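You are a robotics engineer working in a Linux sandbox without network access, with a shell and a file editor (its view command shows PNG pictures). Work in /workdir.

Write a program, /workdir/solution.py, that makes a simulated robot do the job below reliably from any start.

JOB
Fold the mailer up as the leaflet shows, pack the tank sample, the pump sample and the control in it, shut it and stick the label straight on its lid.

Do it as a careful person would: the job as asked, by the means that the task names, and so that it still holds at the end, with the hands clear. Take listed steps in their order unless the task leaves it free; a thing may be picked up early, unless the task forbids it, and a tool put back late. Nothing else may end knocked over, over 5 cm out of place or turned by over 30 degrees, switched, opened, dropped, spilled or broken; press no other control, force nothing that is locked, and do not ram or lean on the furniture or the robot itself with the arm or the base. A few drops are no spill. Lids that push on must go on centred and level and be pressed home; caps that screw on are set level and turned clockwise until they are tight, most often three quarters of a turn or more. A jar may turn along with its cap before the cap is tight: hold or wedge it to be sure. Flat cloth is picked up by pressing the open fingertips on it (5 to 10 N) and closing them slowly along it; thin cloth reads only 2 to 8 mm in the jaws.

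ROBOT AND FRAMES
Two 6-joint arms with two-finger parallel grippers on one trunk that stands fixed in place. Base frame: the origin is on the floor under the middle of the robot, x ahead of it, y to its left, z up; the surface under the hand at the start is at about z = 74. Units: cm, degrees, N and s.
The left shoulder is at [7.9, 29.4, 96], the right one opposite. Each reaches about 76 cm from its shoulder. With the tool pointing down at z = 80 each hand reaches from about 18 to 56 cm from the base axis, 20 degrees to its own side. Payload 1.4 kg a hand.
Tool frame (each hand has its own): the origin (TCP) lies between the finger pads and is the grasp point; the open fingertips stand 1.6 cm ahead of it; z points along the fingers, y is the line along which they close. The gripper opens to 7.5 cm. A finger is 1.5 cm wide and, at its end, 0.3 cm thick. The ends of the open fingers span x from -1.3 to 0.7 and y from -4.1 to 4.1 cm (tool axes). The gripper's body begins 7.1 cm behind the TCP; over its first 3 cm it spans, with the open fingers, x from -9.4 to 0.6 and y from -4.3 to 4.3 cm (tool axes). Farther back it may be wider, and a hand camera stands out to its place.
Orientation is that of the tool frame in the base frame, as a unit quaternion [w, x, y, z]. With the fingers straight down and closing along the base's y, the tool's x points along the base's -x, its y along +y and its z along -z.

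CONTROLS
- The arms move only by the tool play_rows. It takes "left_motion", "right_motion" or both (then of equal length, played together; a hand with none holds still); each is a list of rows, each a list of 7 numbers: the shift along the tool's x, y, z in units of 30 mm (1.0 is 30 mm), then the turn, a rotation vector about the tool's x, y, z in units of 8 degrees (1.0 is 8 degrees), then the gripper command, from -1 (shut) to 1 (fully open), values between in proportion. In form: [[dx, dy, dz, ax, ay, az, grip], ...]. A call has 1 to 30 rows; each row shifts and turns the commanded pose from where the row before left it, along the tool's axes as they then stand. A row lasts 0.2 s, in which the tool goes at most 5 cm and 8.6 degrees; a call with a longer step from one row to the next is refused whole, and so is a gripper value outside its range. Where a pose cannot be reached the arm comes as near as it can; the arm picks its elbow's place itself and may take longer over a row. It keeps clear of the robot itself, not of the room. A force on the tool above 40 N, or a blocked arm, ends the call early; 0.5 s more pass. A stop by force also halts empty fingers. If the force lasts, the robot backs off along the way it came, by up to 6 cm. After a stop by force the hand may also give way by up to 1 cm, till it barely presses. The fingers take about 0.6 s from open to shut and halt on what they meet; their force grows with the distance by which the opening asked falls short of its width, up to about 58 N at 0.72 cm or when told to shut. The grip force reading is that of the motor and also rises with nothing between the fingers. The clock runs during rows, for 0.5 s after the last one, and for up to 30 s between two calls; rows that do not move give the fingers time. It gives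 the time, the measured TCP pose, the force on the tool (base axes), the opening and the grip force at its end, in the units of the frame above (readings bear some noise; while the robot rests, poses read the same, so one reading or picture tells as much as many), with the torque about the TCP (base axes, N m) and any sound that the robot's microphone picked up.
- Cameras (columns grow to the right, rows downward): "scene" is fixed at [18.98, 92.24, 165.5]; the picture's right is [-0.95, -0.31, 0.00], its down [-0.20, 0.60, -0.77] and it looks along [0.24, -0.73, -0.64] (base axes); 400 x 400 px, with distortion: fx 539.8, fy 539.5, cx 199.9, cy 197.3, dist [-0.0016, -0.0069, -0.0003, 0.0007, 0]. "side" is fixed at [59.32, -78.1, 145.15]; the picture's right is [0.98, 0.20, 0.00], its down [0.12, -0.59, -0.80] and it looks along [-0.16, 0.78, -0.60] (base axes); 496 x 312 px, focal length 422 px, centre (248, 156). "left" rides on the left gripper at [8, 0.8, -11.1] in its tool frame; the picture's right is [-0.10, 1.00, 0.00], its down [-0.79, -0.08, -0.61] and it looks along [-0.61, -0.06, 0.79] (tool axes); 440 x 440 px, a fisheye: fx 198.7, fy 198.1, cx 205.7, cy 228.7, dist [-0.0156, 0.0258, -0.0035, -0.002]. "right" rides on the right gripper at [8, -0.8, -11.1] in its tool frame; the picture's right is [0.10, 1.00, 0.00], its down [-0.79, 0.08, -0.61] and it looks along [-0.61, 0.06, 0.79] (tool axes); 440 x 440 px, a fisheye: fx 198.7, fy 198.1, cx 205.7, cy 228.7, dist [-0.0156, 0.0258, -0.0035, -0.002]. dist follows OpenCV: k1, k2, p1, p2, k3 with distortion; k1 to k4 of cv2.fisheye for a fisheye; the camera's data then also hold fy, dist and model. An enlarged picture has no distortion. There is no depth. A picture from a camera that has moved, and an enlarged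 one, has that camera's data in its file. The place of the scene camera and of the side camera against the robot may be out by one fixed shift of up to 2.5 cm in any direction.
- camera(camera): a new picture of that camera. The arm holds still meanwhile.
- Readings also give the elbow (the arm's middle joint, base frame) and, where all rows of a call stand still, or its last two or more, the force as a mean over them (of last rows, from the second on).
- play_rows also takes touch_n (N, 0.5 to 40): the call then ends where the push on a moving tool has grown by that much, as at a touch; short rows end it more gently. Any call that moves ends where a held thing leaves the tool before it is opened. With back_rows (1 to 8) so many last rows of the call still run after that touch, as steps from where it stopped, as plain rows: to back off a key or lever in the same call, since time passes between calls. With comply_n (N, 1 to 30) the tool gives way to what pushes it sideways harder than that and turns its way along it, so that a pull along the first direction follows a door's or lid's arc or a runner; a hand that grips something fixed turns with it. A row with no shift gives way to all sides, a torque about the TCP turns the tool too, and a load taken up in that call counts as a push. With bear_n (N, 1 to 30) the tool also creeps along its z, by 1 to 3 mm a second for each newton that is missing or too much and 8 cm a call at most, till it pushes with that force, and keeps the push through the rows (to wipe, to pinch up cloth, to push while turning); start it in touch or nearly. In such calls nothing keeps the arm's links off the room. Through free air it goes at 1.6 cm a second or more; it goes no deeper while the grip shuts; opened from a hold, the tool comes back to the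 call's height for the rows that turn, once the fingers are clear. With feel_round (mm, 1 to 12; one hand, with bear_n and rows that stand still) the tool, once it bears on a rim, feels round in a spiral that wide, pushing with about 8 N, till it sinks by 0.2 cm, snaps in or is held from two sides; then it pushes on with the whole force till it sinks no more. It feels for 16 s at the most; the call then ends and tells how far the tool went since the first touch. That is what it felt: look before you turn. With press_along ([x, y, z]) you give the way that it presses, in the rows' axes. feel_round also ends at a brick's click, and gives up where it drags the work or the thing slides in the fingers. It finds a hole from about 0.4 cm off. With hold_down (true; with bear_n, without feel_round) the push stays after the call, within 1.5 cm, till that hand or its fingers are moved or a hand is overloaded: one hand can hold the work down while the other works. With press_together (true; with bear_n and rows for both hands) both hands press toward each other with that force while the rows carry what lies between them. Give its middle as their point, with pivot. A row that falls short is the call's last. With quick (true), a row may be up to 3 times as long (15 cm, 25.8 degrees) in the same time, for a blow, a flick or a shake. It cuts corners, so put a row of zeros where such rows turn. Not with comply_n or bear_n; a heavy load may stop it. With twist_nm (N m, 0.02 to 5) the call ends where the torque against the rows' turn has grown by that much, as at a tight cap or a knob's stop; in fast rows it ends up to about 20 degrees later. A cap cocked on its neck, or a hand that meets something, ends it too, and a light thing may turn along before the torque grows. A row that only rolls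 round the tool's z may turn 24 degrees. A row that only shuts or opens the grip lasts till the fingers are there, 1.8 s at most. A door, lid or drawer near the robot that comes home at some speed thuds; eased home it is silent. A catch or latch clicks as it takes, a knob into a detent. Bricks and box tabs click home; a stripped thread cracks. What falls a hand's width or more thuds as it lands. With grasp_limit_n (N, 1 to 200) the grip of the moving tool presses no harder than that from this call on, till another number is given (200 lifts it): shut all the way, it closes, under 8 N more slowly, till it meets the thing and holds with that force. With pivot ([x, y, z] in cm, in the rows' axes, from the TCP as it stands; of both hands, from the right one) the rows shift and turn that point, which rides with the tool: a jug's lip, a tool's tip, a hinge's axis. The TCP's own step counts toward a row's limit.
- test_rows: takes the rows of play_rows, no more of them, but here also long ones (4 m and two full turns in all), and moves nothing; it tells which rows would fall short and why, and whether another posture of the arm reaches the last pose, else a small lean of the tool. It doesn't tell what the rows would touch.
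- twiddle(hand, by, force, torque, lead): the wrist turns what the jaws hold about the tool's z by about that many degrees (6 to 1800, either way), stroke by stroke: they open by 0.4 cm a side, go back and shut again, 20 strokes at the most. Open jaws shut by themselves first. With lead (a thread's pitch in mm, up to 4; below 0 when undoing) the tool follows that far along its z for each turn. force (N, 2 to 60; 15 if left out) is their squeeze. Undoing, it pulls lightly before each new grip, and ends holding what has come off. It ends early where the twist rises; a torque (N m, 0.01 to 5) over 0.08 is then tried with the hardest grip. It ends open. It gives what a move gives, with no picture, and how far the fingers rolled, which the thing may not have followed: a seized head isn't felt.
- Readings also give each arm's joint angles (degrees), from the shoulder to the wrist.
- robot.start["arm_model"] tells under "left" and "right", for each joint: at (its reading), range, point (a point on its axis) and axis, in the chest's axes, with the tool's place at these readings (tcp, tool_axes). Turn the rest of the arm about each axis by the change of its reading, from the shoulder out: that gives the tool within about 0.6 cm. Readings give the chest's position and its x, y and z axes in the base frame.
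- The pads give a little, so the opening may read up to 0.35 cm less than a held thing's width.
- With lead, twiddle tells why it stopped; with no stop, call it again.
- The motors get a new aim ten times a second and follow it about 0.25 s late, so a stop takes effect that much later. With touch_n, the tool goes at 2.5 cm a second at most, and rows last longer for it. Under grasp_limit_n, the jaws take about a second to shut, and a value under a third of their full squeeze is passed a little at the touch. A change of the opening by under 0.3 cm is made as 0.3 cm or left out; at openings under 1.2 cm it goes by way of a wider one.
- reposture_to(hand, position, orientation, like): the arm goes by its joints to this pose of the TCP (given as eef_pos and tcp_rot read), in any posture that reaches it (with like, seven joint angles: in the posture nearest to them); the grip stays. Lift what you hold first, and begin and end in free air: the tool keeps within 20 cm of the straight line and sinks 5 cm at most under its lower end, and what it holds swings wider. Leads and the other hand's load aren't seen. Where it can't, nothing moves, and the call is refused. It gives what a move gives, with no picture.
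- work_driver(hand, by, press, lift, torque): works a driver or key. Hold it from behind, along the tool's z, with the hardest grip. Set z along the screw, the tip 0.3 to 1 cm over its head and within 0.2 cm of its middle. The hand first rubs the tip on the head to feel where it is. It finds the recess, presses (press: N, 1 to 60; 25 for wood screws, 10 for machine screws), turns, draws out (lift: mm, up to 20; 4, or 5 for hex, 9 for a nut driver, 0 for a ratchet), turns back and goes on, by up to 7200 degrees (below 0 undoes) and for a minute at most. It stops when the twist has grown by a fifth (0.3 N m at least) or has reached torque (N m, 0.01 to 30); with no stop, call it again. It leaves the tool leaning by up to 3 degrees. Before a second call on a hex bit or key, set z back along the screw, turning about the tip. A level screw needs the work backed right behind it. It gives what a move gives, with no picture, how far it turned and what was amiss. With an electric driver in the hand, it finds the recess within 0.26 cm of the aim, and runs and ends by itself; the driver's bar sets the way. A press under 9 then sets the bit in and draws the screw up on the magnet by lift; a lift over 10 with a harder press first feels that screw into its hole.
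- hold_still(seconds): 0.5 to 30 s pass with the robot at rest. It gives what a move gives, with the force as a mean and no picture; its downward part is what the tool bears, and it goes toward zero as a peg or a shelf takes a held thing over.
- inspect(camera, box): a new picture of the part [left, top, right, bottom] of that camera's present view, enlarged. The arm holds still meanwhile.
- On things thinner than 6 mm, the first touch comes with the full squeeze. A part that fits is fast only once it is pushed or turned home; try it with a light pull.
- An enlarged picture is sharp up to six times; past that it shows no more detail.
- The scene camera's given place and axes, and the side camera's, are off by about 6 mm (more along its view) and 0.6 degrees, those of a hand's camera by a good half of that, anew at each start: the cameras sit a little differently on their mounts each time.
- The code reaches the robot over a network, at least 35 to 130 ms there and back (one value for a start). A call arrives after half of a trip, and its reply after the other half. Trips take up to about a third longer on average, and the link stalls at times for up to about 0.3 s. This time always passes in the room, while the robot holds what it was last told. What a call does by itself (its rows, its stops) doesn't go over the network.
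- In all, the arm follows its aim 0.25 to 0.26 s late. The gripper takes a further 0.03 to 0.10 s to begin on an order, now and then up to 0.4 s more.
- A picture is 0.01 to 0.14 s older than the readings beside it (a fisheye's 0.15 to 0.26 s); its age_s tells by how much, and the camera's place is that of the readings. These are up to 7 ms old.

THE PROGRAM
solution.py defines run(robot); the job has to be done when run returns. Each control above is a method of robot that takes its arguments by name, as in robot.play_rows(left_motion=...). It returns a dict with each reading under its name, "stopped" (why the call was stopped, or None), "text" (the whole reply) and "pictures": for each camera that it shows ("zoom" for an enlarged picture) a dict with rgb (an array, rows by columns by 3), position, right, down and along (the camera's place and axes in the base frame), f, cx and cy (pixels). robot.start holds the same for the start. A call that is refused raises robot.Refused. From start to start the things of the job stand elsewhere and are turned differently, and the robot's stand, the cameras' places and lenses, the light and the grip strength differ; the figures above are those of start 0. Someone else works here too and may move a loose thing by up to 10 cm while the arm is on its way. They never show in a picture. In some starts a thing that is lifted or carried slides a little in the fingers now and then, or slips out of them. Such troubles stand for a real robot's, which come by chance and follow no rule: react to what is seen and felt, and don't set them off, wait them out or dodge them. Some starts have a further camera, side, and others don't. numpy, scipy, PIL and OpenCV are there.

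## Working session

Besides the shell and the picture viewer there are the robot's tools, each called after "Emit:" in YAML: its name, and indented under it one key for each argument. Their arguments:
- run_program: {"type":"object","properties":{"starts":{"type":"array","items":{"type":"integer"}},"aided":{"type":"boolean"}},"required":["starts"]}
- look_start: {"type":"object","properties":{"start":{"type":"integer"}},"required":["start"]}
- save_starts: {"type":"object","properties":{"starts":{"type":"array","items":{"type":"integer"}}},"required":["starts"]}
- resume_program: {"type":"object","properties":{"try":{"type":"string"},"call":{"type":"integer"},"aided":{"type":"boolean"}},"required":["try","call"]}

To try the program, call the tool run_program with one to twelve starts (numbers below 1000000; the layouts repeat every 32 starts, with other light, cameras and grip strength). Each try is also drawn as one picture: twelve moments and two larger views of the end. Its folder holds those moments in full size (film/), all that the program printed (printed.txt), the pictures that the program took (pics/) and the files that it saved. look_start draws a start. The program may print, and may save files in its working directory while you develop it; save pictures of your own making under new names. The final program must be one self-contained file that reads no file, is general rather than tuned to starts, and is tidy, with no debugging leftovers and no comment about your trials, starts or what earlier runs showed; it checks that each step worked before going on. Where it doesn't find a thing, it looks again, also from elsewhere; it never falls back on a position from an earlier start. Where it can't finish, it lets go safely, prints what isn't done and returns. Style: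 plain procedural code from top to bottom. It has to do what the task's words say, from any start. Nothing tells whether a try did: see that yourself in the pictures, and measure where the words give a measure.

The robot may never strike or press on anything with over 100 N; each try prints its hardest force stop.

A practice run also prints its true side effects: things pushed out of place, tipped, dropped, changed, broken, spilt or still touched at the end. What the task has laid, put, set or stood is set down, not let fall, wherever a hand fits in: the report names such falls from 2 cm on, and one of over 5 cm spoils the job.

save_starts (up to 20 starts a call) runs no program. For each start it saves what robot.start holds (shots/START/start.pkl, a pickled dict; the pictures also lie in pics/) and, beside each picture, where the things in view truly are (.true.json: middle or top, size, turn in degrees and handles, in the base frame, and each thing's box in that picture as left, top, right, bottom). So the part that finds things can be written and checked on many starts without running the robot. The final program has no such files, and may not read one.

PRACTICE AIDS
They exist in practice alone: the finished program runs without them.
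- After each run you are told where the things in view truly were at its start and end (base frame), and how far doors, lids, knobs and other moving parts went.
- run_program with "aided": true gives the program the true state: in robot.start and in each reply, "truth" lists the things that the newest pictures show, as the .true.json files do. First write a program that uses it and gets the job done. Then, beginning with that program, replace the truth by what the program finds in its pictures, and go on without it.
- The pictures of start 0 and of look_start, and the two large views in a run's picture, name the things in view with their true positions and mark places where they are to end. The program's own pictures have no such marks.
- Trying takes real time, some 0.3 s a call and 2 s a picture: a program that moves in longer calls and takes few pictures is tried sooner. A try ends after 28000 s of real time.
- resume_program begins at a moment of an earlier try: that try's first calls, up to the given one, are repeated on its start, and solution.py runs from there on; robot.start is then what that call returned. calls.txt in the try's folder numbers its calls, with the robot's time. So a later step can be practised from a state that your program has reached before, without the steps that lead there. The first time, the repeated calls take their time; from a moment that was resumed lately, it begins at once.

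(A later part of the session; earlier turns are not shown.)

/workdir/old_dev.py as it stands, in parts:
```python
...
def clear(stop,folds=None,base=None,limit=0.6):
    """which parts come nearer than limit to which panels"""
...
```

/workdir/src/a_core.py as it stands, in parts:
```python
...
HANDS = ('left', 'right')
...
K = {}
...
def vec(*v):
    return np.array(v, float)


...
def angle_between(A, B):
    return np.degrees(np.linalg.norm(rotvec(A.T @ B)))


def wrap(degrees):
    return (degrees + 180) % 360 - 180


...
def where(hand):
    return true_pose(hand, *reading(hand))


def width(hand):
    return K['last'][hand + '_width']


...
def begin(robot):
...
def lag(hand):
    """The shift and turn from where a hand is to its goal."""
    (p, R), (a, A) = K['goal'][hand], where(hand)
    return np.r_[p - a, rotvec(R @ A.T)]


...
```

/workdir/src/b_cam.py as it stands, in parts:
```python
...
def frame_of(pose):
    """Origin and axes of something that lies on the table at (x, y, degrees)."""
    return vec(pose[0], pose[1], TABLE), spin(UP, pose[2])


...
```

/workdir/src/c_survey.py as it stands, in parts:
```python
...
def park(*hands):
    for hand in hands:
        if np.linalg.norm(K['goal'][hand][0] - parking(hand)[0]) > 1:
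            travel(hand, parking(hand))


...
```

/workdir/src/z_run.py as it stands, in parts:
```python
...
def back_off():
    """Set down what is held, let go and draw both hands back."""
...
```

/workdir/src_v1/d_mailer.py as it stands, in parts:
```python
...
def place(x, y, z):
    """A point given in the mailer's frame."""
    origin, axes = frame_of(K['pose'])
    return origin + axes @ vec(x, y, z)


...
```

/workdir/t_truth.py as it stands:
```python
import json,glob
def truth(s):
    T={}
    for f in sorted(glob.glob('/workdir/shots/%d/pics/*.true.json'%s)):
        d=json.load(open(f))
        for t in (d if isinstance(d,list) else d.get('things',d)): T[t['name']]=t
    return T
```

```bash
cd /workdir; cat src/i_plan.py src/z_run.py; cat dev.py; cat dry.py
```

```text
# ---------------------------------------------------------------- where to work

def stage_needs():
    """For each stage the stops of the hands and the mailer as balls, laid out with the mailer at the origin."""
    kept = K['pose'], K['folds']
    K['pose'], K['folds'] = np.zeros(3), {}
    needs = {'pry': ([('right', stop) for stop in (pry_stops(0)[0], pry_stops(25)[-1], wall_grip(58, frame_of((0, 2, 0))), wall_grip(68))],
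                     np.vstack([mailer_balls(), mailer_balls(frame_of((0, 3, 0)))]))}
    moments = [tipping(K['pose'], *moment) for moment in ((*TIPPED[:2], 0.5, 0, *TIPPED[4:]), TIPPED, NEARLY, DOWN)]
    needs['walls'] = ([('right', moments[0][2]['right']), ('left', backed(moments[1][2]['left'], 8.5, 5)), ('left', back_grip(130))]
                      + [pair for _, _, stops in moments[1:] for pair in stops.items()],
                      np.vstack([mailer_balls(base, folds) for base, folds, _ in moments]))
    K['folds'] = {'front': 87, 'back': 88}
    for hand in ('right', 'left'):
        stops = [back_ear_stop(hand, fold) for fold in (-25, 148)] + [front_ear_stop(hand, fold, 7) for fold in (-35, 0, 30, 65, 100)]
        stops += [side_stop(hand, *moment) for moment in (OUTSIDE, LEVEL, (0, 90, 90, 4, 0, 45, 5.4), (0, 90, 180, 4, 3.8))]
        holding = ([('right', front_wall_stop(40)), ('left', back_grip(88)), ('left', back_grip(88, lifted(hand, 1))),
                    ('left', backed(back_grip(88), 8, 3))] if hand == 'right' else [('right', side_grip())])
        needs[hand] = [(hand, stop) for stop in stops] + holding, mailer_balls()
        K['folds'].update({hand + ' ' + part: 90 for part in ('outer', 'top', 'inner', 'front ear', 'back ear')})
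    needs['lid'] = ([(hand, stop) for hand in HANDS for stop in lid_grips(hand, 4.5)[::3]]
                    + [('right', stop) for stop in (wing_stop('right', -25), wing_stop('right', 155), tuck_grip('right', 60, 0),
                                                    ridge_stop('right', 30, 0), ridge_stop('right', 70, 130))]
                    + [('left', stop) for stop in (wing_pinch('left', -25), wing_pinch('left', 174, 30), behind_stops('left')[-1])],
                    mailer_balls())
    K['pose'], K['folds'] = kept
    return needs


def best_site(stops, card, liked):
    """The site near a liked one where the stops are well within reach and all keeps clear of the feeder, and the room it takes."""
    balls = np.vstack([card] + [hand_balls(*stop) for _, stop in stops])
    sites = []
    for site in np.mgrid[33:45:1.5, -8:21:2.0, -110:-59:10.0].reshape(3, -1).T:
        beyond = max(0, moved(card, site)[:, 0].max() - K['far']) + max(0, K['near'] + 4 - site[0])
        cost = np.linalg.norm((site - liked) * (0.4, 0.25, 0.08)) + beyond
        sites.append((min(10, 5 * gap(moved(balls, site), [feeder_block()]) + 2), cost, site))
    best = (-np.inf, None)
    for merit, cost, site in sorted(sites, key=lambda option: option[1] - option[0]):
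        origin, axes = frame_of(site)
        for hand, (p, R, _) in stops:
            if merit - cost > best[0]:
                merit = min(merit, slack(hand, origin + axes @ (p - TABLE * UP), axes @ R))
        best = max(best, (merit - cost, site), key=lambda option: option[0])
    return best[1], moved(balls, best[1])


def plan_sites():
    """Choose where each stage is done. The table is known to be free as far as the blank lay on it."""
    needs, sites, rooms = stage_needs(), {}, {}
    for stage, liked in (('walls', (40.5, 0, -90)), ('pry', None), ('right', (40.5, 0, -90)), ('left', (40.5, -2, -90)), ('lid', (40.5, 0, -90))):
        sites[stage], rooms[stage] = best_site(*needs[stage], beside(sites['walls'], 0, -3, 5) if liked is None else liked)
    stages = list(needs)
    for stage, before in zip(stages[1:], stages):
        rooms[stage] = np.vstack([rooms[stage], moved(needs[stage][1], (sites[stage] + sites[before]) / 2)])
    K['sites'], K['rooms'] = sites, {stage: rooms[stage] for stage in stages}


def make_room(stage, *more):
    stages = list(K['rooms'])
    clear_jars(np.vstack([K['rooms'][stage], *more]), np.vstack([K['rooms'][later] for later in stages[stages.index(stage):]]))


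def route(goal):
    """Poses by which the flat blank is dragged to a goal clear of the feeder, and the room that this takes."""
    start, card = K['pose'], mailer_balls(frame_of(np.zeros(3)))
    jars, short, best = [jar_block(spot) for spot in K['jars'].values()], wrap(goal[2] - K['pose'][2]), (np.inf,)
    for turning in (short, short - 360 * np.sign(short)) if abs(short) > 130 else (short,):
        t = np.linspace(0, 1, 5 + int(abs(turning) / 12))[1:, None]
        for bow in np.mgrid[-12:13:4.0, -12:21:4.0].reshape(2, -1).T:
            poses = start + t * np.r_[goal[:2] - start[:2], turning] + np.sin(np.pi * t) * np.r_[bow, 0]
            balls = np.vstack([moved(card, pose) for pose in poses])
            cost = (4 * max(0, 2 - gap(balls, [feeder_block(), TRUNK])) + max(0, balls[:, 0].max() - K['far']) + 0.08 * np.linalg.norm(bow)
                    + 2 * max(0, K['near'] + 3 - poses[:, 0].min()) + 0.5 * max(0, balls[:, 1].max() - 34) + 0.01 * abs(turning)
                    + 0.7 * sum(gap(balls, [jar]) < 0.8 for jar in jars))
            best = min(best, (cost, poses, balls), key=lambda option: option[0])
    return best[1:]


def drag_stop(pose, y, azimuth, lean):
    """The stop at which both open fingertips stand on the blank's middle line."""
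    origin, axes = frame_of(pose)
    return tip_at(origin + axes @ vec(0, y, CARD), axes @ spin(UP, azimuth) @ tool((-sin(lean), 0, -cos(lean)), (1, 0, 0)), OPEN)


def drag_blank(poses):
    """Press both fingertips on the blank and drag it along poses, as far as one hand can."""
    best = (-np.inf,)
    for hand in HANDS:
        for y, azimuth, lean in ((y, azimuth, lean) for y in (3, 12) for azimuth in range(0, 360, 30) for lean in (0, 25)):
            rooms = []
            for pose in [K['pose'], *poses]:
                stop = drag_stop(pose, y, azimuth, lean)
                room = min(slack(hand, *stop[:2]), 8 * gap(hand_balls(*stop), standing_things()))
                if room < 6:
                    break
                rooms.append(room)
            best = max(best, (len(rooms) + 0.02 * min(rooms + [25]) - 0.02 * (y + lean / 5), len(rooms), hand, (y, azimuth, lean)))
    _, count, hand, grip = best
    need(count > 1, 'the blank lies out of reach')
    park(OTHER[hand])
    p, R, _ = drag_stop(K['pose'], *grip)
    travel(hand, (p + 5 * UP, R, OPEN), rest=1)
    expected = K['pose']
    refit(hand)
    if np.linalg.norm((K['pose'] - expected) / (2, 2, 8)) < 1:
        follow(hand, [(p + UP, R, OPEN), (p, R, OPEN)], speed=0.8)
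        shift(hand, 0, push=-11 * UP)
        follow(hand, [drag_stop(pose, *grip) for pose in poses[:count - 1]], speed=1.6, turning=5)
        for _ in range(2):
            shift(hand, 0, push=needed_push(hand, 14))
        shift(hand, 0, push=0)
        shift(hand, 9 * UP, rest=1)
        K['pose'] = np.r_[poses[count - 2][:2], wrap(poses[count - 2][2])]
        refit(hand)


# ---------------------------------------------------------------- the job, step by step

def find_things():
    """Find the jars and the label, and choose where to work."""
    card = mailer_balls()
    K.update(near=card[:, 0].min(), far=max(card[:, 0].max() + 1, 63))
    views = fixed_views() + [overview(hand) for hand in HANDS]
    K['label'] = find_label(views)
    need(K['label'] is not None, 'the label is not in view')
    K['bare'] = bare_table(views)
    for name in JARS:
        spot = find_jar(views, name)
        if spot is None:
            search_jar(name)
        else:
            K['jars'][name] = spot
    plan_sites()


def lift_front_wall():
    """Bring the blank to where it is worked on, and pry its front wall up."""
    for _ in range(12):
        off = (K['sites']['pry'] - K['pose'])[:2], wrap(K['sites']['pry'][2] - K['pose'][2])
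        if np.linalg.norm(off[0]) > 4.5 or abs(off[1]) > 12:
            poses, room = route(K['sites']['pry'])
            make_room('pry', room)
            drag_blank(poses)
        elif K['folds'].get('front', 0) < 45:
            make_room('pry')
            park('left')
            pry_front_wall()
            refit('right', front=14)
        else:
            return
    raise Trouble('the front wall does not come up')


def raise_back_wall():
    make_room('walls')
    park('left')
    refit('right', front=6, back=3)
    tip_and_fork(K['sites']['walls'])
    check_hold(front=6, lid=4)


def stand_front_wall():
    hold_mailer('left')
    slide(K['sites']['right'])
    for _ in range(3):
        crease_front_wall()
        refit('right', front=8)
        note_grip('left')
        if K['folds']['front'] > 79:
            return
    raise Trouble('the front wall does not stay up')


def fold_ears(hand):
    hold_mailer(OTHER[hand])
    slide(K['sites'][hand])
    for name, fold in ((hand + ' back ear', fold_back_ear), (hand + ' front ear', fold_front_ear)):
        if K['folds'].get(name, 0) < 65:
            fold(hand)
            check_hold()


def fold_side(hand):
    hold_mailer(OTHER[hand])
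    clicks = K['clicks']
    raise_side(hand)
    roll_over(hand)
    need(click_home(hand, clicks), f'the {hand} side wall did not click home')


def fold_right_ears():
    fold_ears('right')


def fold_right_side():
    fold_side('right')


def fold_left_ears():
    fold_ears('left')


def fold_left_side():
    fold_side('left')


def pack_jars():
    K['folds'].update(front=90, back=90)
    if K['holder']:
        slide(K['sites']['lid'])
        let_go(K['holder'])
    park('right')
    for _ in range(5):
        name = next((name for name in JARS if name not in K['done']), None)
        if name is None:
            return
        if name not in K['jars']:
            search_jar(name)
        pack_jar(name)
        views = [look('left')] + fixed_views(place(0, 0, 3), 30)
        if find_jar(views, name, place(SEATS[name], 0, 0), 2.5, CARD) is not None:
            K['done'].append(name)
    raise Trouble('the jars do not stay in the mailer')


def fold_right_wing():
    refit(back=3, lid=4)
    hold_lid('left')
    crease_wing('right')
    leave_lid('left')


def shut_lid():
    refit(back=2, lid=4)
    hold_lid('right')
    take_wing('left')
    break_tuck('right')
    refit(tuck=8)
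    tilt_lid('left')
    refit(lid=4, tuck=6)
    take_ridge('right')
    free_wing('left')
    refit('left', lid=5)
    stand_behind('left')
    tuck_in('right')
    refit(lid=15)
    need(K['folds']['lid'] > 84, 'the lid does not stay shut')


def stick_label():
    park('left')
    lay_label(peel_label())
    press_label()


def back_off():
    """Set down what is held, let go and draw both hands back."""
    for hand in HANDS:
        K['contact'][hand] = vec(0, 0, 1.6)
    carrier = 'left' if K.get('in hand') in JARS else K['holder'] or 'right'
    for hand in (OTHER[carrier], carrier):
        try:
            if hand == carrier and K.get('set down'):
                follow(hand, K['set down'], speed=1.5, push=0)
            let_go(hand)
            park(hand)
        except Trouble:
            resume_from_reading(hand)
    K.update({'set down': [], 'in hand': None, 'holder': None})


STEPS = (calibrate_on_blank, find_things, lift_front_wall, raise_back_wall, stand_front_wall, fold_right_ears, fold_right_side,
         fold_left_ears, fold_left_side, pack_jars, fold_right_wing, shut_lid, stick_label)


def run(robot):
    begin(robot)
    for k, step in enumerate(STEPS):
        for _ in range(3):
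            try:
                step()
                break
            except Trouble as trouble:
                print(f"{step.__name__.replace('_', ' ')}: {trouble}")
                back_off()
        else:
            print('Not done:', ', '.join(step.__name__.replace('_', ' ') for step in STEPS[k:]))
            return
    park(*HANDS)
# development helpers: loads the src files into this namespace
import glob,pickle,time,json,os
for _f in sorted(glob.glob('/workdir/src/*.py')): exec(compile(open(_f).read(),_f,'exec'))
np.set_printoptions(precision=2,suppress=True,linewidth=180)
TRUTH={};N=[0]
_call=call
def call(name,**a):
    r=_call(name,**a);N[0]+=1
    for t in r.get('truth',[]) or []: TRUTH[t['name']]=dict(t,n=N[0])
    if 'text' in r and name not in('camera','inspect'):
        ex=[l for l in r['text'].split('\n') if not (l.split(':')[0] in ('t','chest position','chest axes') or l.startswith(('left_','right_')) or 'joints allow' in l or l.startswith('stops so far'))]
        if ex: print('   !',N[0],' | '.join(ex)[:260])
    return r
def save(name):
    pickle.dump(({k:v for k,v in K.items() if k!='robot'},TRUTH,N[0]),open('/workdir/st/%s.pkl'%name,'wb'));print('saved',name,'at call',N[0])
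def load(robot,name):
    k,t,n=pickle.load(open('/workdir/st/%s.pkl'%name,'rb'));K.clear();K.update(k);K['robot']=robot;K.setdefault('folds',{});K.setdefault('clicks',0);K.setdefault('trim',{h:np.zeros(3) for h in HANDS});K.setdefault('contact',{h:vec(0,0,1.6) for h in HANDS});K.setdefault('push',{h:np.zeros(3) for h in HANDS});K['push']={h:np.r_[v,np.zeros(3)][:6] for h,v in K['push'].items()};TRUTH.update(t);N[0]=n
def truth_pose():
    t=TRUTH['mailer'];return vec(*t['centre'][:2],t['yaw'])
def angles():
    t=TRUTH['mailer'];last=max(x['n'] for x in TRUTH.values())
    print('   T#%d'%N[0],t['centre'],t['yaw'],t['tilt'],' '.join('%s%s=%.0f'%('' if x['n']==last else '~',x['name'][7:].replace('right ','R').replace('left ','L').replace(' wall','').replace(' ',''),x['now']) for x in TRUTH.values() if 'now' in x and abs(x['now'])>0.9 and not (K.get('brief') and not any(w in x['name'] for w in ('lid','tuck')))))
def show(tag,h,tip=(0,0,1.6)):
    p,R=where(h);g,G=K['goal'][h];o,M=frame_of(K['pose'])
    print('#%d %s %s t=%.0f tip=%s lag=%s/%.1f F=%s w=%.2f'%(N[0],tag,h,K['last']['t'],M.T@(p+R@vec(*tip)-o),M.T@(p-g),angle_between(R,G),M.T@K['last'][h+'_wrist_force'],width(h)))
def loadpic(f):
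    f=f.replace('.png','').replace('.json',''); c=json.load(open(f+'.json'))
    c['rgb']=cv2.imread(f+'.png')[:,:,::-1].copy(); return c
def zoom(c,P,size):
    k=K['fixviews'][c]; u=project(k,np.asarray(P,float))[0]; s=size/2*k['f'][0]/np.linalg.norm(P-k['p']);H,W=k['rgb'].shape[:2]
    return call('inspect',camera=c,box=[int(max(0,u[0]-s)),int(max(0,u[1]-s)),int(min(W,u[0]+s)),int(min(H,u[1]+s))])['pictures']['zoom']
def tsync(c='scene',size=45):
    """pose from the truth (dev only), through a zoom of a fixed camera"""
    zoom(c,place(0,3,4),size)
    K['pose']=truth_pose()+K['toff'];angles()
def tip(h,f=0):
    p,R=where(h);o,M=frame_of(K['pose']);return M.T@(p+R@vec(0,f*width(h)/2,1.6)-o)
def sh(t,h,f=0):
    p,R=where(h);g,G=K['goal'][h];o,M=frame_of(K['pose'])
    print('#%d %s %s tip=%s lag=%s/%.1f F=%s w=%.2f/%.0fN'%(N[0],t,h[0],tip(h,f),M.T@(p-g),angle_between(R,G),np.round(M.T@K['last'][h+'_wrist_force']),width(h),K['last'][h+'_gripper_force']))

TN={'front':'front wall','back':'back wall','lid':'lid','tuck':'tuck flap'}
for _s in ('left','right'):
    TN.update({_s+' front ear':_s+' front ear',_s+' back ear':_s+' back ear',_s+' outer':_s+' outer wall',_s+' top':_s+' wall top',_s+' inner':_s+' inner wall',_s+' wing':_s+' lid wing'})
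def tfold():
    for k,v in TN.items():
        if 'mailer '+v in TRUTH: K['folds'][k]=TRUTH['mailer '+v]['now']
def ts(show=True):
    """pose and folds from the newest truth"""
    t=TRUTH['mailer'];K['pose']=truth_pose()+K['toff'];tfold()
    if show: angles()
_tsync=tsync
def tsync(c='scene',size=45):
    _tsync(c,size);tfold()
# gripper as points in the tool frame
def _hull(V,n=7):
    V=np.array(V,float);out=[V]
    for i in range(len(V)):
        for j in range(i): out.append(V[i]+(V[j]-V[i])*np.linspace(0,1,2+int(np.linalg.norm(V[j]-V[i])/0.6))[1:-1,None])
    return np.vstack(out)
_F=np.vstack([_hull([(0.65,0,1.6),(-0.55,0,1.6),(0.65,0.2,1.6),(-0.55,0.2,1.6),(0.65,0.73,-1.25),(0.65,0,-1.25),(-3,0,-1.25),(-3,0.4,-1.25)]),
    _hull([(0.65,0.73,-1.25),(0.65,0,-1.25),(-3,0,-1.25),(-3,0.4,-1.25),(0.7,2.6,-5.6),(0.7,0,-7),(0.7,2.6,-7),(-8,0,-7),(-8,1.0,-7)])])
_B=_hull([(x,y,z) for x in(-9.4,0.6) for y in(-4.4,4.4) for z in(-7.1,-10)])
_W=np.array([(-4.4+3.2*cos(a),3.2*sin(a),z) for a in range(0,360,20) for z in np.arange(-10,-25,-0.8)])
_C=np.vstack([vec(8,0,-11.4)+1.5*np.array([unit(v) for v in np.random.default_rng(0).normal(size=(60,3))]),_hull([(8,0,-11.4),(-1.5,0,-14.5)])])
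def grip_points(stop):
    p,R,w=stop
    return {k:p+v@R.T for k,v in dict(fp=_F+(0,w/2,0),fm=(_F+(0,w/2,0))*(1,-1,1),body=_B,wrist=_W,cam=_C).items()}
def clear(stop,folds=None,base=None,limit=0.6):
    """which parts come nearer than limit to which panels"""
    out=[]
    for k,P in grip_points(stop).items():
        d=P[:,2].min()-TABLE
        if d<limit: out.append('%s-table %.1f'%(k,d))
        for n in PANELS:
            o,M=panel_frame(n,folds,base);Q=(P-o)@M;poly=np.array(PANELS[n][3],float)
            e=np.roll(poly,-1,0)-poly;nn=np.column_stack([e[:,1],-e[:,0]])/np.linalg.norm(e,axis=1)[:,None]
            if ((poly.mean(0)-poly)*nn).sum(1).max()>0: nn=-nn
            d2=(Q[:,:2]@nn.T-(poly*nn).sum(1)).max(1);dz=np.abs(Q[:,2])-0.15
            d=np.hypot(np.maximum(d2,0),np.maximum(dz,0)).min()
            if d<limit: out.append('%s-%s %.1f'%(k,n,d))
    return out
def tryrows(paths):
    """test_rows on stops; returns the text"""
    a={}
    for h,st in paths.items():
        p,R,q=K['command'][h];rows=[]
        for s in st:
            b,B,q,_=reading_for(h,s[0],s[1],q)
            rows.append([*(R.T@(b-p)/3).tolist(),*(np.degrees(rotvec(R.T@B))/8).tolist(),float((s[2] if s[2] is not None else 7.5)/7.5*2-1)]);p,R=b,B
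        a[h+'_motion']=rows
    try: return _call('test_rows',**a)['text']
    except K['robot'].Refused as e: return 'refused '+str(e)
def arm_points(h,p,R,w=1.0):
    """sample points of the arm (nominal), with part index"""
    foot=K['arm'][h]['point'][0]
    q0=np.radians([-SIDE[h]*np.degrees(np.arctan2(p[1]-foot[1],p[0]-foot[0])),35,100,30,90,0])
    a,A,q,miss=reading_for(h,p,R,q0);_,_,P,X=forward(h,q)
    L=lambda u,v,n:u+(v-u)*np.linspace(0,1,n)[:,None]
    T=lambda *v:a+A@vec(*v)
    parts=[L(P[2],P[3],8),L(P[3],P[4],3),L(P[4],P[5],3),L(T(-4.4,0,-13),T(-4.4,0,-10),2),
      np.array([T(x,y,-8.6) for x in(-8,-4.4,-0.8) for y in(-3,0,3)]),np.array([T(-1.2,s*(w/2+0.7),-4) for s in(1,-1)]+[T(-4.5,s*(w/2+0.4),-5) for s in(1,-1)]),
      np.array([T(0,s*w/2,0.6) for s in(1,-1)]),L(T(8,0.8*SIDE[h],-11.3),T(2,0,-13),3)]
    return np.vstack(parts),np.concatenate([[i]*len(x) for i,x in enumerate(parts)]),miss,q
_RAD=np.array([4.2,2.9,4.5,4.6,0,0,0,0.7])
def apart(a,b):
    """(planner's margin, true gap between the grippers) for a left and a right stop"""
    A,ia,_,_=arm_points('left',*a[:2]);B,ib,_,_=arm_points('right',*b[:2])
    from scipy.spatial import cKDTree
    P=np.vstack(list(grip_points(a).values()));Q=np.vstack(list(grip_points(b).values()))
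    return round((np.linalg.norm(A[:,None]-B[None],axis=2)-_RAD[ia][:,None]-_RAD[ib][None]).min(),1),round(cKDTree(P).query(Q)[0].min(),1)
def trunk(h,s):
    P,i,_,_=arm_points(h,*s[:2]);return round((np.linalg.norm(np.maximum(np.abs(P-vec(0,0,74))-vec(17.7,70,11),0),axis=1)-_RAD[i])[i>=1].min(),1)
def joints(h,s): return np.round(np.degrees(arm_points(h,*s[:2])[3]))

def st(t='',pic=True,size=44,c='scene',at=None):
    if pic: zoom(c,place(0,2,6) if at is None else at,size)
    angles()
    print('   ',t,*['%s lag=%s/%.1f w=%.2f push=%s'%(h[0],np.round(-lag(h)[:3],1),np.degrees(np.linalg.norm(lag(h)[3:])),width(h),np.round(K['push'][h],1)) for h in HANDS if np.abs(K['push'][h]).max()>0 or np.linalg.norm(lag(h)[:3])>0.4 or width(h)<7])
def lerp(a,b,n): return [tuple(np.array(a)+(np.array(b)-np.array(a))*k/n) for k in range(1,n+1)]
np.set_printoptions(precision=2,suppress=True,linewidth=180,formatter={'float':lambda x:'%g'%round(x+0.0,2)})
def armclear(h,s,folds=None,base=None):
    """least distance from the forearm's and wrist's axes to the panels"""
    P,i,_,_=arm_points(h,*s[:2]);P=P[i<=2];best=(99,'')
    for n in PANELS:
        o,M=panel_frame(n,folds,base);Q=(P-o)@M;poly=np.array(PANELS[n][3],float)
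        d=np.hypot(np.linalg.norm(np.maximum(np.maximum(poly.min(0)-Q[:,:2],Q[:,:2]-poly.max(0)),0),axis=1),Q[:,2]).min()
        best=min(best,(round(float(d),1),n))
    return best
_POLY={}
for _n in PANELS:
    _p=np.array(PANELS[_n][3],float);_e=np.roll(_p,-1,0)-_p;_nn=np.column_stack([_e[:,1],-_e[:,0]])/np.linalg.norm(_e,axis=1)[:,None]
    if ((_p.mean(0)-_p)*_nn).sum(1).max()>0: _nn=-_nn
    _POLY[_n]=(_nn,(_p*_nn).sum(1))
def pdist(P,n,folds=None,base=None):
    o,M=panel_frame(n,folds,base);Q=(P-o)@M;nn,c=_POLY[n]
    return np.hypot(np.maximum((Q[:,:2]@nn.T-c).max(1),0),np.maximum(np.abs(Q[:,2])-0.15,0))
def gaps(stop,folds=None,base=None,tipzone=1.8,skip=()):
    """least distances (without the fingertips): to panels, with the name, and the lowest point's height"""
    P=np.vstack(list(grip_points(stop).values()));P=P[(P-stop[0])@stop[1][:,2]<1.6-tipzone]
    d=min((round(float(pdist(P,n,folds,base).min()),1),n) for n in PANELS if n not in skip)
    Q=P[(P-stop[0])@stop[1][:,2]<-4]
    return d,round(float(Q[:,2].min()-TABLE),1)
def lean_tool(hand,out,front,spin_,base=None):
    axes=frame_of(K['pose'])[1] if base is None else base[1];s=ACROSS[hand]
    R=tool((-s*sin(out)*cos(front),sin(front),-cos(out)*cos(front)),(0,-1,0))
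    return axes@R@spin(UP,s*spin_)


_look=look
def look(c,at=None,size=46.0):
    v=_look(c,at,size)
    if 'mailer' in TRUTH and K.get('pose') is not None and K.get('keepviews',True) and os.path.basename(os.getcwd())!='workdir':
        pickle.dump(dict(view=v,truth=dict(TRUTH),n=N[0],toff=K.get('toff'),pose=K['pose'],folds=dict(K['folds']),jars=dict(K['jars']),label=K['label'],tools={h:(*where(h),width(h)) for h in HANDS}),open('/workdir/views/%s_%03d_%s.pkl'%(os.path.basename(os.getcwd())[:3],N[0],c),'wb'))
    return v
# kinematic dry run of the whole job with vision replaced by the truth
import sys,glob,pickle,time
G={}
for f in sorted(glob.glob('/workdir/src/*.py')): exec(compile(open(f).read(),f,'exec'),G)
globals().update({k:v for k,v in G.items() if not k.startswith('__')})
from t_truth import truth
np.set_printoptions(precision=1,suppress=True,linewidth=200,formatter={'float':lambda x:'%g'%round(x+0.0,1)})
class Fake:
    class Refused(Exception): pass
    def __init__(s,start):
        s.start=start;s.r={k:v for k,v in start.items() if k!='pictures'};s.r['t']=0;s.cmd={};s.log={};s.step='';s.calls=0;s.pics=0
    def note(s,k,v):
        d=s.log.setdefault(s.step,{});d[k]=min(d.get(k,99),v)
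    def setp(s,h,p,R,w=None):
        q,miss=inverse(h,p,R,reading(h)[2]);s.cmd[h]=(p,R)
        lim=K['arm'][h]['range'];s.note('slack',-10*miss if miss>0.9 else np.degrees(np.minimum(q-lim[:,0],lim[:,1]-q)).min())
        x,y,z,ww=Rotation.from_matrix(R).as_quat();a=np.zeros(7);a[JOINTS]=np.degrees(q)
        s.r.update({h+'_eef_pos':p,h+'_tcp_rot':[ww,x,y,z],h+'_joint angles':a});K['last']=s.r
        if w is not None: s.r[h+'_width']=max(w,3.5 if s.step in('x',) or K.get('jarmode') else 0.5)
    def play_rows(s,**a):
        s.calls+=1;n=len(a.get('left_motion') or a.get('right_motion'));s.r['t']+=0.2*n+0.7
        for i in range(n):
            for h in HANDS:
                if h+'_motion' in a:
                    r=np.array(a[h+'_motion'][i]);p,R=s.cmd.get(h) or reading(h)[:2]
                    s.setp(h,p+R@r[:3]*3,R@turn(np.radians(r[3:6]*8)),(r[6]+1)/2*7.5)
            if i%2==0 or i==n-1:
                B={h:arm_balls(h,reading(h)[2],width(h)) for h in HANDS}
                for h in HANDS:
                    if K['label'] is not None and s.step!='stick_label': s.note('feeder',gap(B[h],[feeder_block()]))
                    if K['jars'] and not K.get('jarmode'): s.note('jars',gap(B[h],[jar_block(j) for j in K['jars'].values()]))
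                    s.note('trunk',gap(B[h][12:],[TRUNK]))
                s.note('arms',gap_between(*B.values()))
        return dict(s.r,stopped=None,text='heard click' if a.get('grasp_limit_n')==10 else '')
    def reposture_to(s,**a): return dict(s.r,stopped=None,text='')
def dry(n,verbose=True):
    st=pickle.load(open(f'/workdir/shots/{n}/start.pkl','rb'));T=truth(n);rb=Fake(st);begin(rb);K['last']=rb.r
    P=vec(*T['mailer']['centre'][:2],T['mailer']['yaw']);K['pose']=P
    def pics(k): rb.pics+=k
    G.update(look=lambda *a:pics(1),fixed_views=lambda *a:[pics(2)],refit=lambda *a,**k:pics(2+len(a)),
      find_jar=lambda v,name,near=None,*a:(vec(*T[name]['centre'][:2]) if near is None else near[:2]),find_label=lambda *a:vec(*T['label']['centre'][:2],T['label']['yaw']),measure_label_grip=lambda g:g)
    x,y=np.mgrid[0:100:0.5,-60:70:0.5];edge=mailer_balls()[:,0].min()-1
    ymax=max(37,max(T[j]['centre'][1] for j in JARS)+4)
    if 'white lead' in T: ymax=min(c[1] for c in T['white lead']['corners'])
    G['bare_table']=lambda v:cv2.distanceTransform(np.uint8((x>edge)&(x<edge+43+10*(y>24))&(y<ymax-3*(x>edge+30))),cv2.DIST_L2,3)/2
    moves=[]
    for nm in('clear_jars','pack_jar'):
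        def wrapd(f):
            def g(*a):
                K['jarmode']=True
                try: return f(*a)
                finally: K['jarmode']=False
            return g
        G[nm]=wrapd(globals()[nm])
    G['carry_jar']=lambda a,b,*r:(moves.append('%s%s'%(K['in hand'][0],b)) if rb.step!='pack_jars' else 0,carry_jar(a,b,*r))[1]
    G['drag_blank']=lambda p:(drag_blank(p),moves.append('drag%s'%K['pose']))[0]
    sq=[]
    G['print']=lambda *a:sq.append('%s:%s%s'%(rb.step[:12],a[1][0],a[2]))
    play({h:[parking(h)] for h in HANDS});t0=time.time()
    try:
        for step in STEPS[1:]:
            rb.step=step.__name__;step()
    except Trouble as e: print('  TROUBLE',rb.step,e)
    print(n,' '.join('%s%s'%(k[0],v) for k,v in K.get('sites',{}).items()),*moves,'t=%d calls=%d pics=%d cpu=%d'%(rb.r['t'],rb.calls,rb.pics,time.time()-t0))
    lim=dict(slack=3,feeder=0.7,jars=0.5,trunk=0.5,arms=-1.2)
    bad=['%s:%s=%.1f'%(s_[:14],k,v) for s_,d in rb.log.items() for k,v in d.items() if v<lim[k]]
    if bad or sq: print('     ',*bad,'| squeeze' if sq else '',*sq)
if __name__=='__main__':
    for n in (map(int,sys.argv[1:]) if sys.argv[1:] else range(32)): dry(n)
```

```bash
cd /workdir; cp dev.py old_dev2.py; cat > dev.py <<'EOF'
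# development helpers: loads the src files into this namespace
import glob,pickle,time,json,os,traceback
for _f in sorted(glob.glob('/workdir/src/*.py')): exec(compile(open(_f).read(),_f,'exec'))
np.set_printoptions(precision=2,suppress=True,linewidth=180,formatter={'float':lambda x:'%g'%round(x+0.0,2)})
TRUTH={};N=[0];RUN=os.path.basename(os.getcwd())[:3];DEV={'step':0,'keep':True}
HEAVY=('cameras','bare','rooms','sights','arm')
def _dump(name,heavy):
    os.makedirs('/workdir/st/'+RUN,exist_ok=True)
    pickle.dump(({k:v for k,v in K.items() if k!='robot' and (heavy or k not in HEAVY)},TRUTH,N[0],DEV['step']),open('/workdir/st/%s/%s.pkl'%(RUN,name),'wb'))
_call=call
def call(name,**a):
    if RUN.isdigit(): _dump('c%03d'%N[0],False)
    r=_call(name,**a);N[0]+=1
    for t in r.get('truth',[]) or []: TRUTH[t['name']]=dict(t,n=N[0])
    if 'text' in r and name not in('camera','inspect'):
        ex=[l for l in r['text'].split('\n') if not (l.split(':')[0] in ('t','chest position','chest axes') or l.startswith(('left_','right_')) or 'joints allow' in l or l.startswith('stops so far'))]
        if ex: print('   !',N[0],' | '.join(ex)[:200])
    return r
def load(robot,run,n):
    """state of an earlier run at call n"""
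    run='%03d'%int(run);heavy=[pickle.load(open(f,'rb')) for f in sorted(glob.glob('/workdir/st/%s/s*.pkl'%run))]
    heavy=[h for h in heavy if h[2]<=n][-1]
    k,t,m,s=heavy if heavy[2]==n else pickle.load(open('/workdir/st/%s/c%03d.pkl'%(run,n),'rb'))
    K.clear();K.update(heavy[0]);K.update(k);K['robot']=robot;TRUTH.update(t);N[0]=m;DEV['step']=s
    if abs(robot.start['t']-K['last']['t'])>2: print('STATE MISMATCH',robot.start['t'],K['last']['t'])
    _dump('s%03d'%N[0],True)
def truth_pose():
    t=TRUTH['mailer'];return vec(*t['centre'][:2],t['yaw'])
TN={'front':'front wall','back':'back wall','lid':'lid','tuck':'tuck flap'}
for _s in ('left','right'):
    TN.update({_s+' front ear':_s+' front ear',_s+' back ear':_s+' back ear',_s+' outer':_s+' outer wall',_s+' top':_s+' wall top',_s+' inner':_s+' inner wall',_s+' wing':_s+' lid wing'})
def short(n): return n.replace('right ','R').replace('left ','L').replace(' ear','E').replace('front','fr').replace('back','bk').replace(' ','')
def angles(doubts=()):
    if 'mailer' not in TRUTH: print('   #%d'%N[0],K['pose'],*['%s=%.0f'%(short(k),K['folds'][k]) for k in doubts]);return
    t=TRUTH['mailer'];last=max(x['n'] for x in TRUTH.values());d=K['pose']-truth_pose()-K.get('toff',0);d[2]=wrap(d[2])
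    out=[]
    for k,v in TN.items():
        x=TRUTH.get('mailer '+v)
        if x is None: continue
        mine=K['folds'].get(k,0)
        if k in doubts or abs(x['now']-DEV.setdefault('shown',{}).get(k,0))>2.5:
            DEV.setdefault('shown',{})[k]=x['now']
            out.append('%s%s=%.0f%s'%('' if x['n']>=last-2 else '~',short(k),x['now'],'(%.0f)'%mine if k in doubts else ''))
    print('   #%d'%N[0],np.round(truth_pose(),1),'err',np.round(d,1),'tilt %s'%t['tilt'] if t['tilt']>1.5 else '',*out)
_refit=refit
def refit(*h,**d):
    try: return _refit(*h,**d)
    finally: angles([k.replace('_',' ') for k in d])
def loadpic(f):
    f=f.replace('.png','').replace('.json',''); c=json.load(open(f+'.json'))
    c['rgb']=cv2.imread(f+'.png')[:,:,::-1].copy(); return c
def tip(h,f=0):
    p,R=where(h);o,M=frame_of(K['pose']);return M.T@(p+R@vec(0,f*width(h)/2,1.6)-o)
def sh(t,h,f=0):
    p,R=where(h);g,G=K['goal'][h];o,M=frame_of(K['pose'])
    print('#%d %s %s tip=%s lag=%s/%.1f F=%s w=%.2f/%.0fN'%(N[0],t,h[0],tip(h,f),M.T@(p-g),angle_between(R,G),np.round(M.T@K['last'][h+'_wrist_force']),width(h),K['last'][h+'_gripper_force']))
def st(t='',size=44,c='scene',at=None):
    look(c,place(0,2,6) if at is None else at,size);angles()
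    print('   ',t,*['%s lag=%s/%.1f w=%.2f push=%s'%(h[0],np.round(-lag(h)[:3],1),np.degrees(np.linalg.norm(lag(h)[3:])),width(h),np.round(K['push'][h],1)) for h in HANDS if np.abs(K['push'][h]).max()>0 or np.linalg.norm(lag(h)[:3])>0.4 or width(h)<7])
def tjar(name): return vec(*TRUTH[name]['centre'][:2])+K['toff'][:2] if name in TRUTH and 'toff' in K else None
_find_jar=find_jar
def find_jar(v,name,*a):
    s=_find_jar(v,name,*a);t=tjar(name)
    print('   #%d'%N[0],name,s,'' if t is None or s is None else 'err %s'%(s-t));return s
_find_label=find_label
def find_label(v,*a):
    s=_find_label(v,*a);t=TRUTH.get('label')
    print('   #%d'%N[0],'label',s,'' if t is None or s is None else 'err %s'%(s-vec(*t['centre'][:2],t['yaw'])-K['toff']));return s
_look=look
def look(c,at=None,size=46.0):
    v=_look(c,at,size)
    if K.get('pose') is not None and DEV['keep'] and RUN.isdigit():
        pickle.dump(dict(view=v,truth=dict(TRUTH),n=N[0],toff=K.get('toff'),pose=K['pose'],folds=dict(K['folds']),jars=dict(K['jars']),label=K['label'],tools={h:(*where(h),width(h)) for h in HANDS}),open('/workdir/views/%s_%03d_%s.pkl'%(RUN,N[0],c),'wb'))
    return v
def steps(robot,upto=99,tries=1,resume=None):
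    """run the steps from the start or from a saved state"""
    if resume is None:
        begin(robot)
        for t in robot.start.get('truth',[]) or []: TRUTH[t['name']]=dict(t,n=0)
    elif resume: load(robot,*resume)
    t0=time.time()
    for k in range(DEV['step'],min(upto,len(STEPS))):
        DEV['step']=k;_dump('s%03d'%N[0],True);step=STEPS[k]
        print('== %d %s call %d t=%.0f wall=%.0f'%(k,step.__name__,N[0],K['last']['t'],time.time()-t0))
        for _ in range(tries):
            try: step();break
            except Trouble as e:
                print('TROUBLE',N[0],e)
                if tries>1: back_off()
        else:
            st('fail',30);return False
        if k==0 and 'mailer' in TRUTH:
            K['toff']=K['pose']-truth_pose();K['toff'][2]=wrap(K['toff'][2]);print('   toff',K['toff'],'misfits',np.round([s['misfit'] for s in K['sights']],1),list(K['cameras']))
        if k==1: print('  ',*['%s%s'%(a[0],b) for a,b in K['sites'].items()])
    DEV['step']=min(upto,len(STEPS));_dump('s%03d'%N[0],True)
    if upto>=len(STEPS): park(*HANDS)
    print('== end call %d t=%.0f wall=%.0f'%(N[0],K['last']['t'],time.time()-t0));return True
EOF
cat > solution.py <<'EOF'
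import sys; sys.path.insert(0,'/workdir')
from dev import *
def run(robot): steps(robot,upto=5)
EOF
sed -i "s/cameras=cameras, fixed=\(.*\)jars={}, label=None)/cameras=cameras, fixed=\1jars={}, label=None)/" src/a_core.py; python -c "import dev"; du -sh views st runs; df -h . | tail -1
```

```text
116M	views
53M	st
704M	runs
/dev/vda        252G  2.5G   79G   4% /
```

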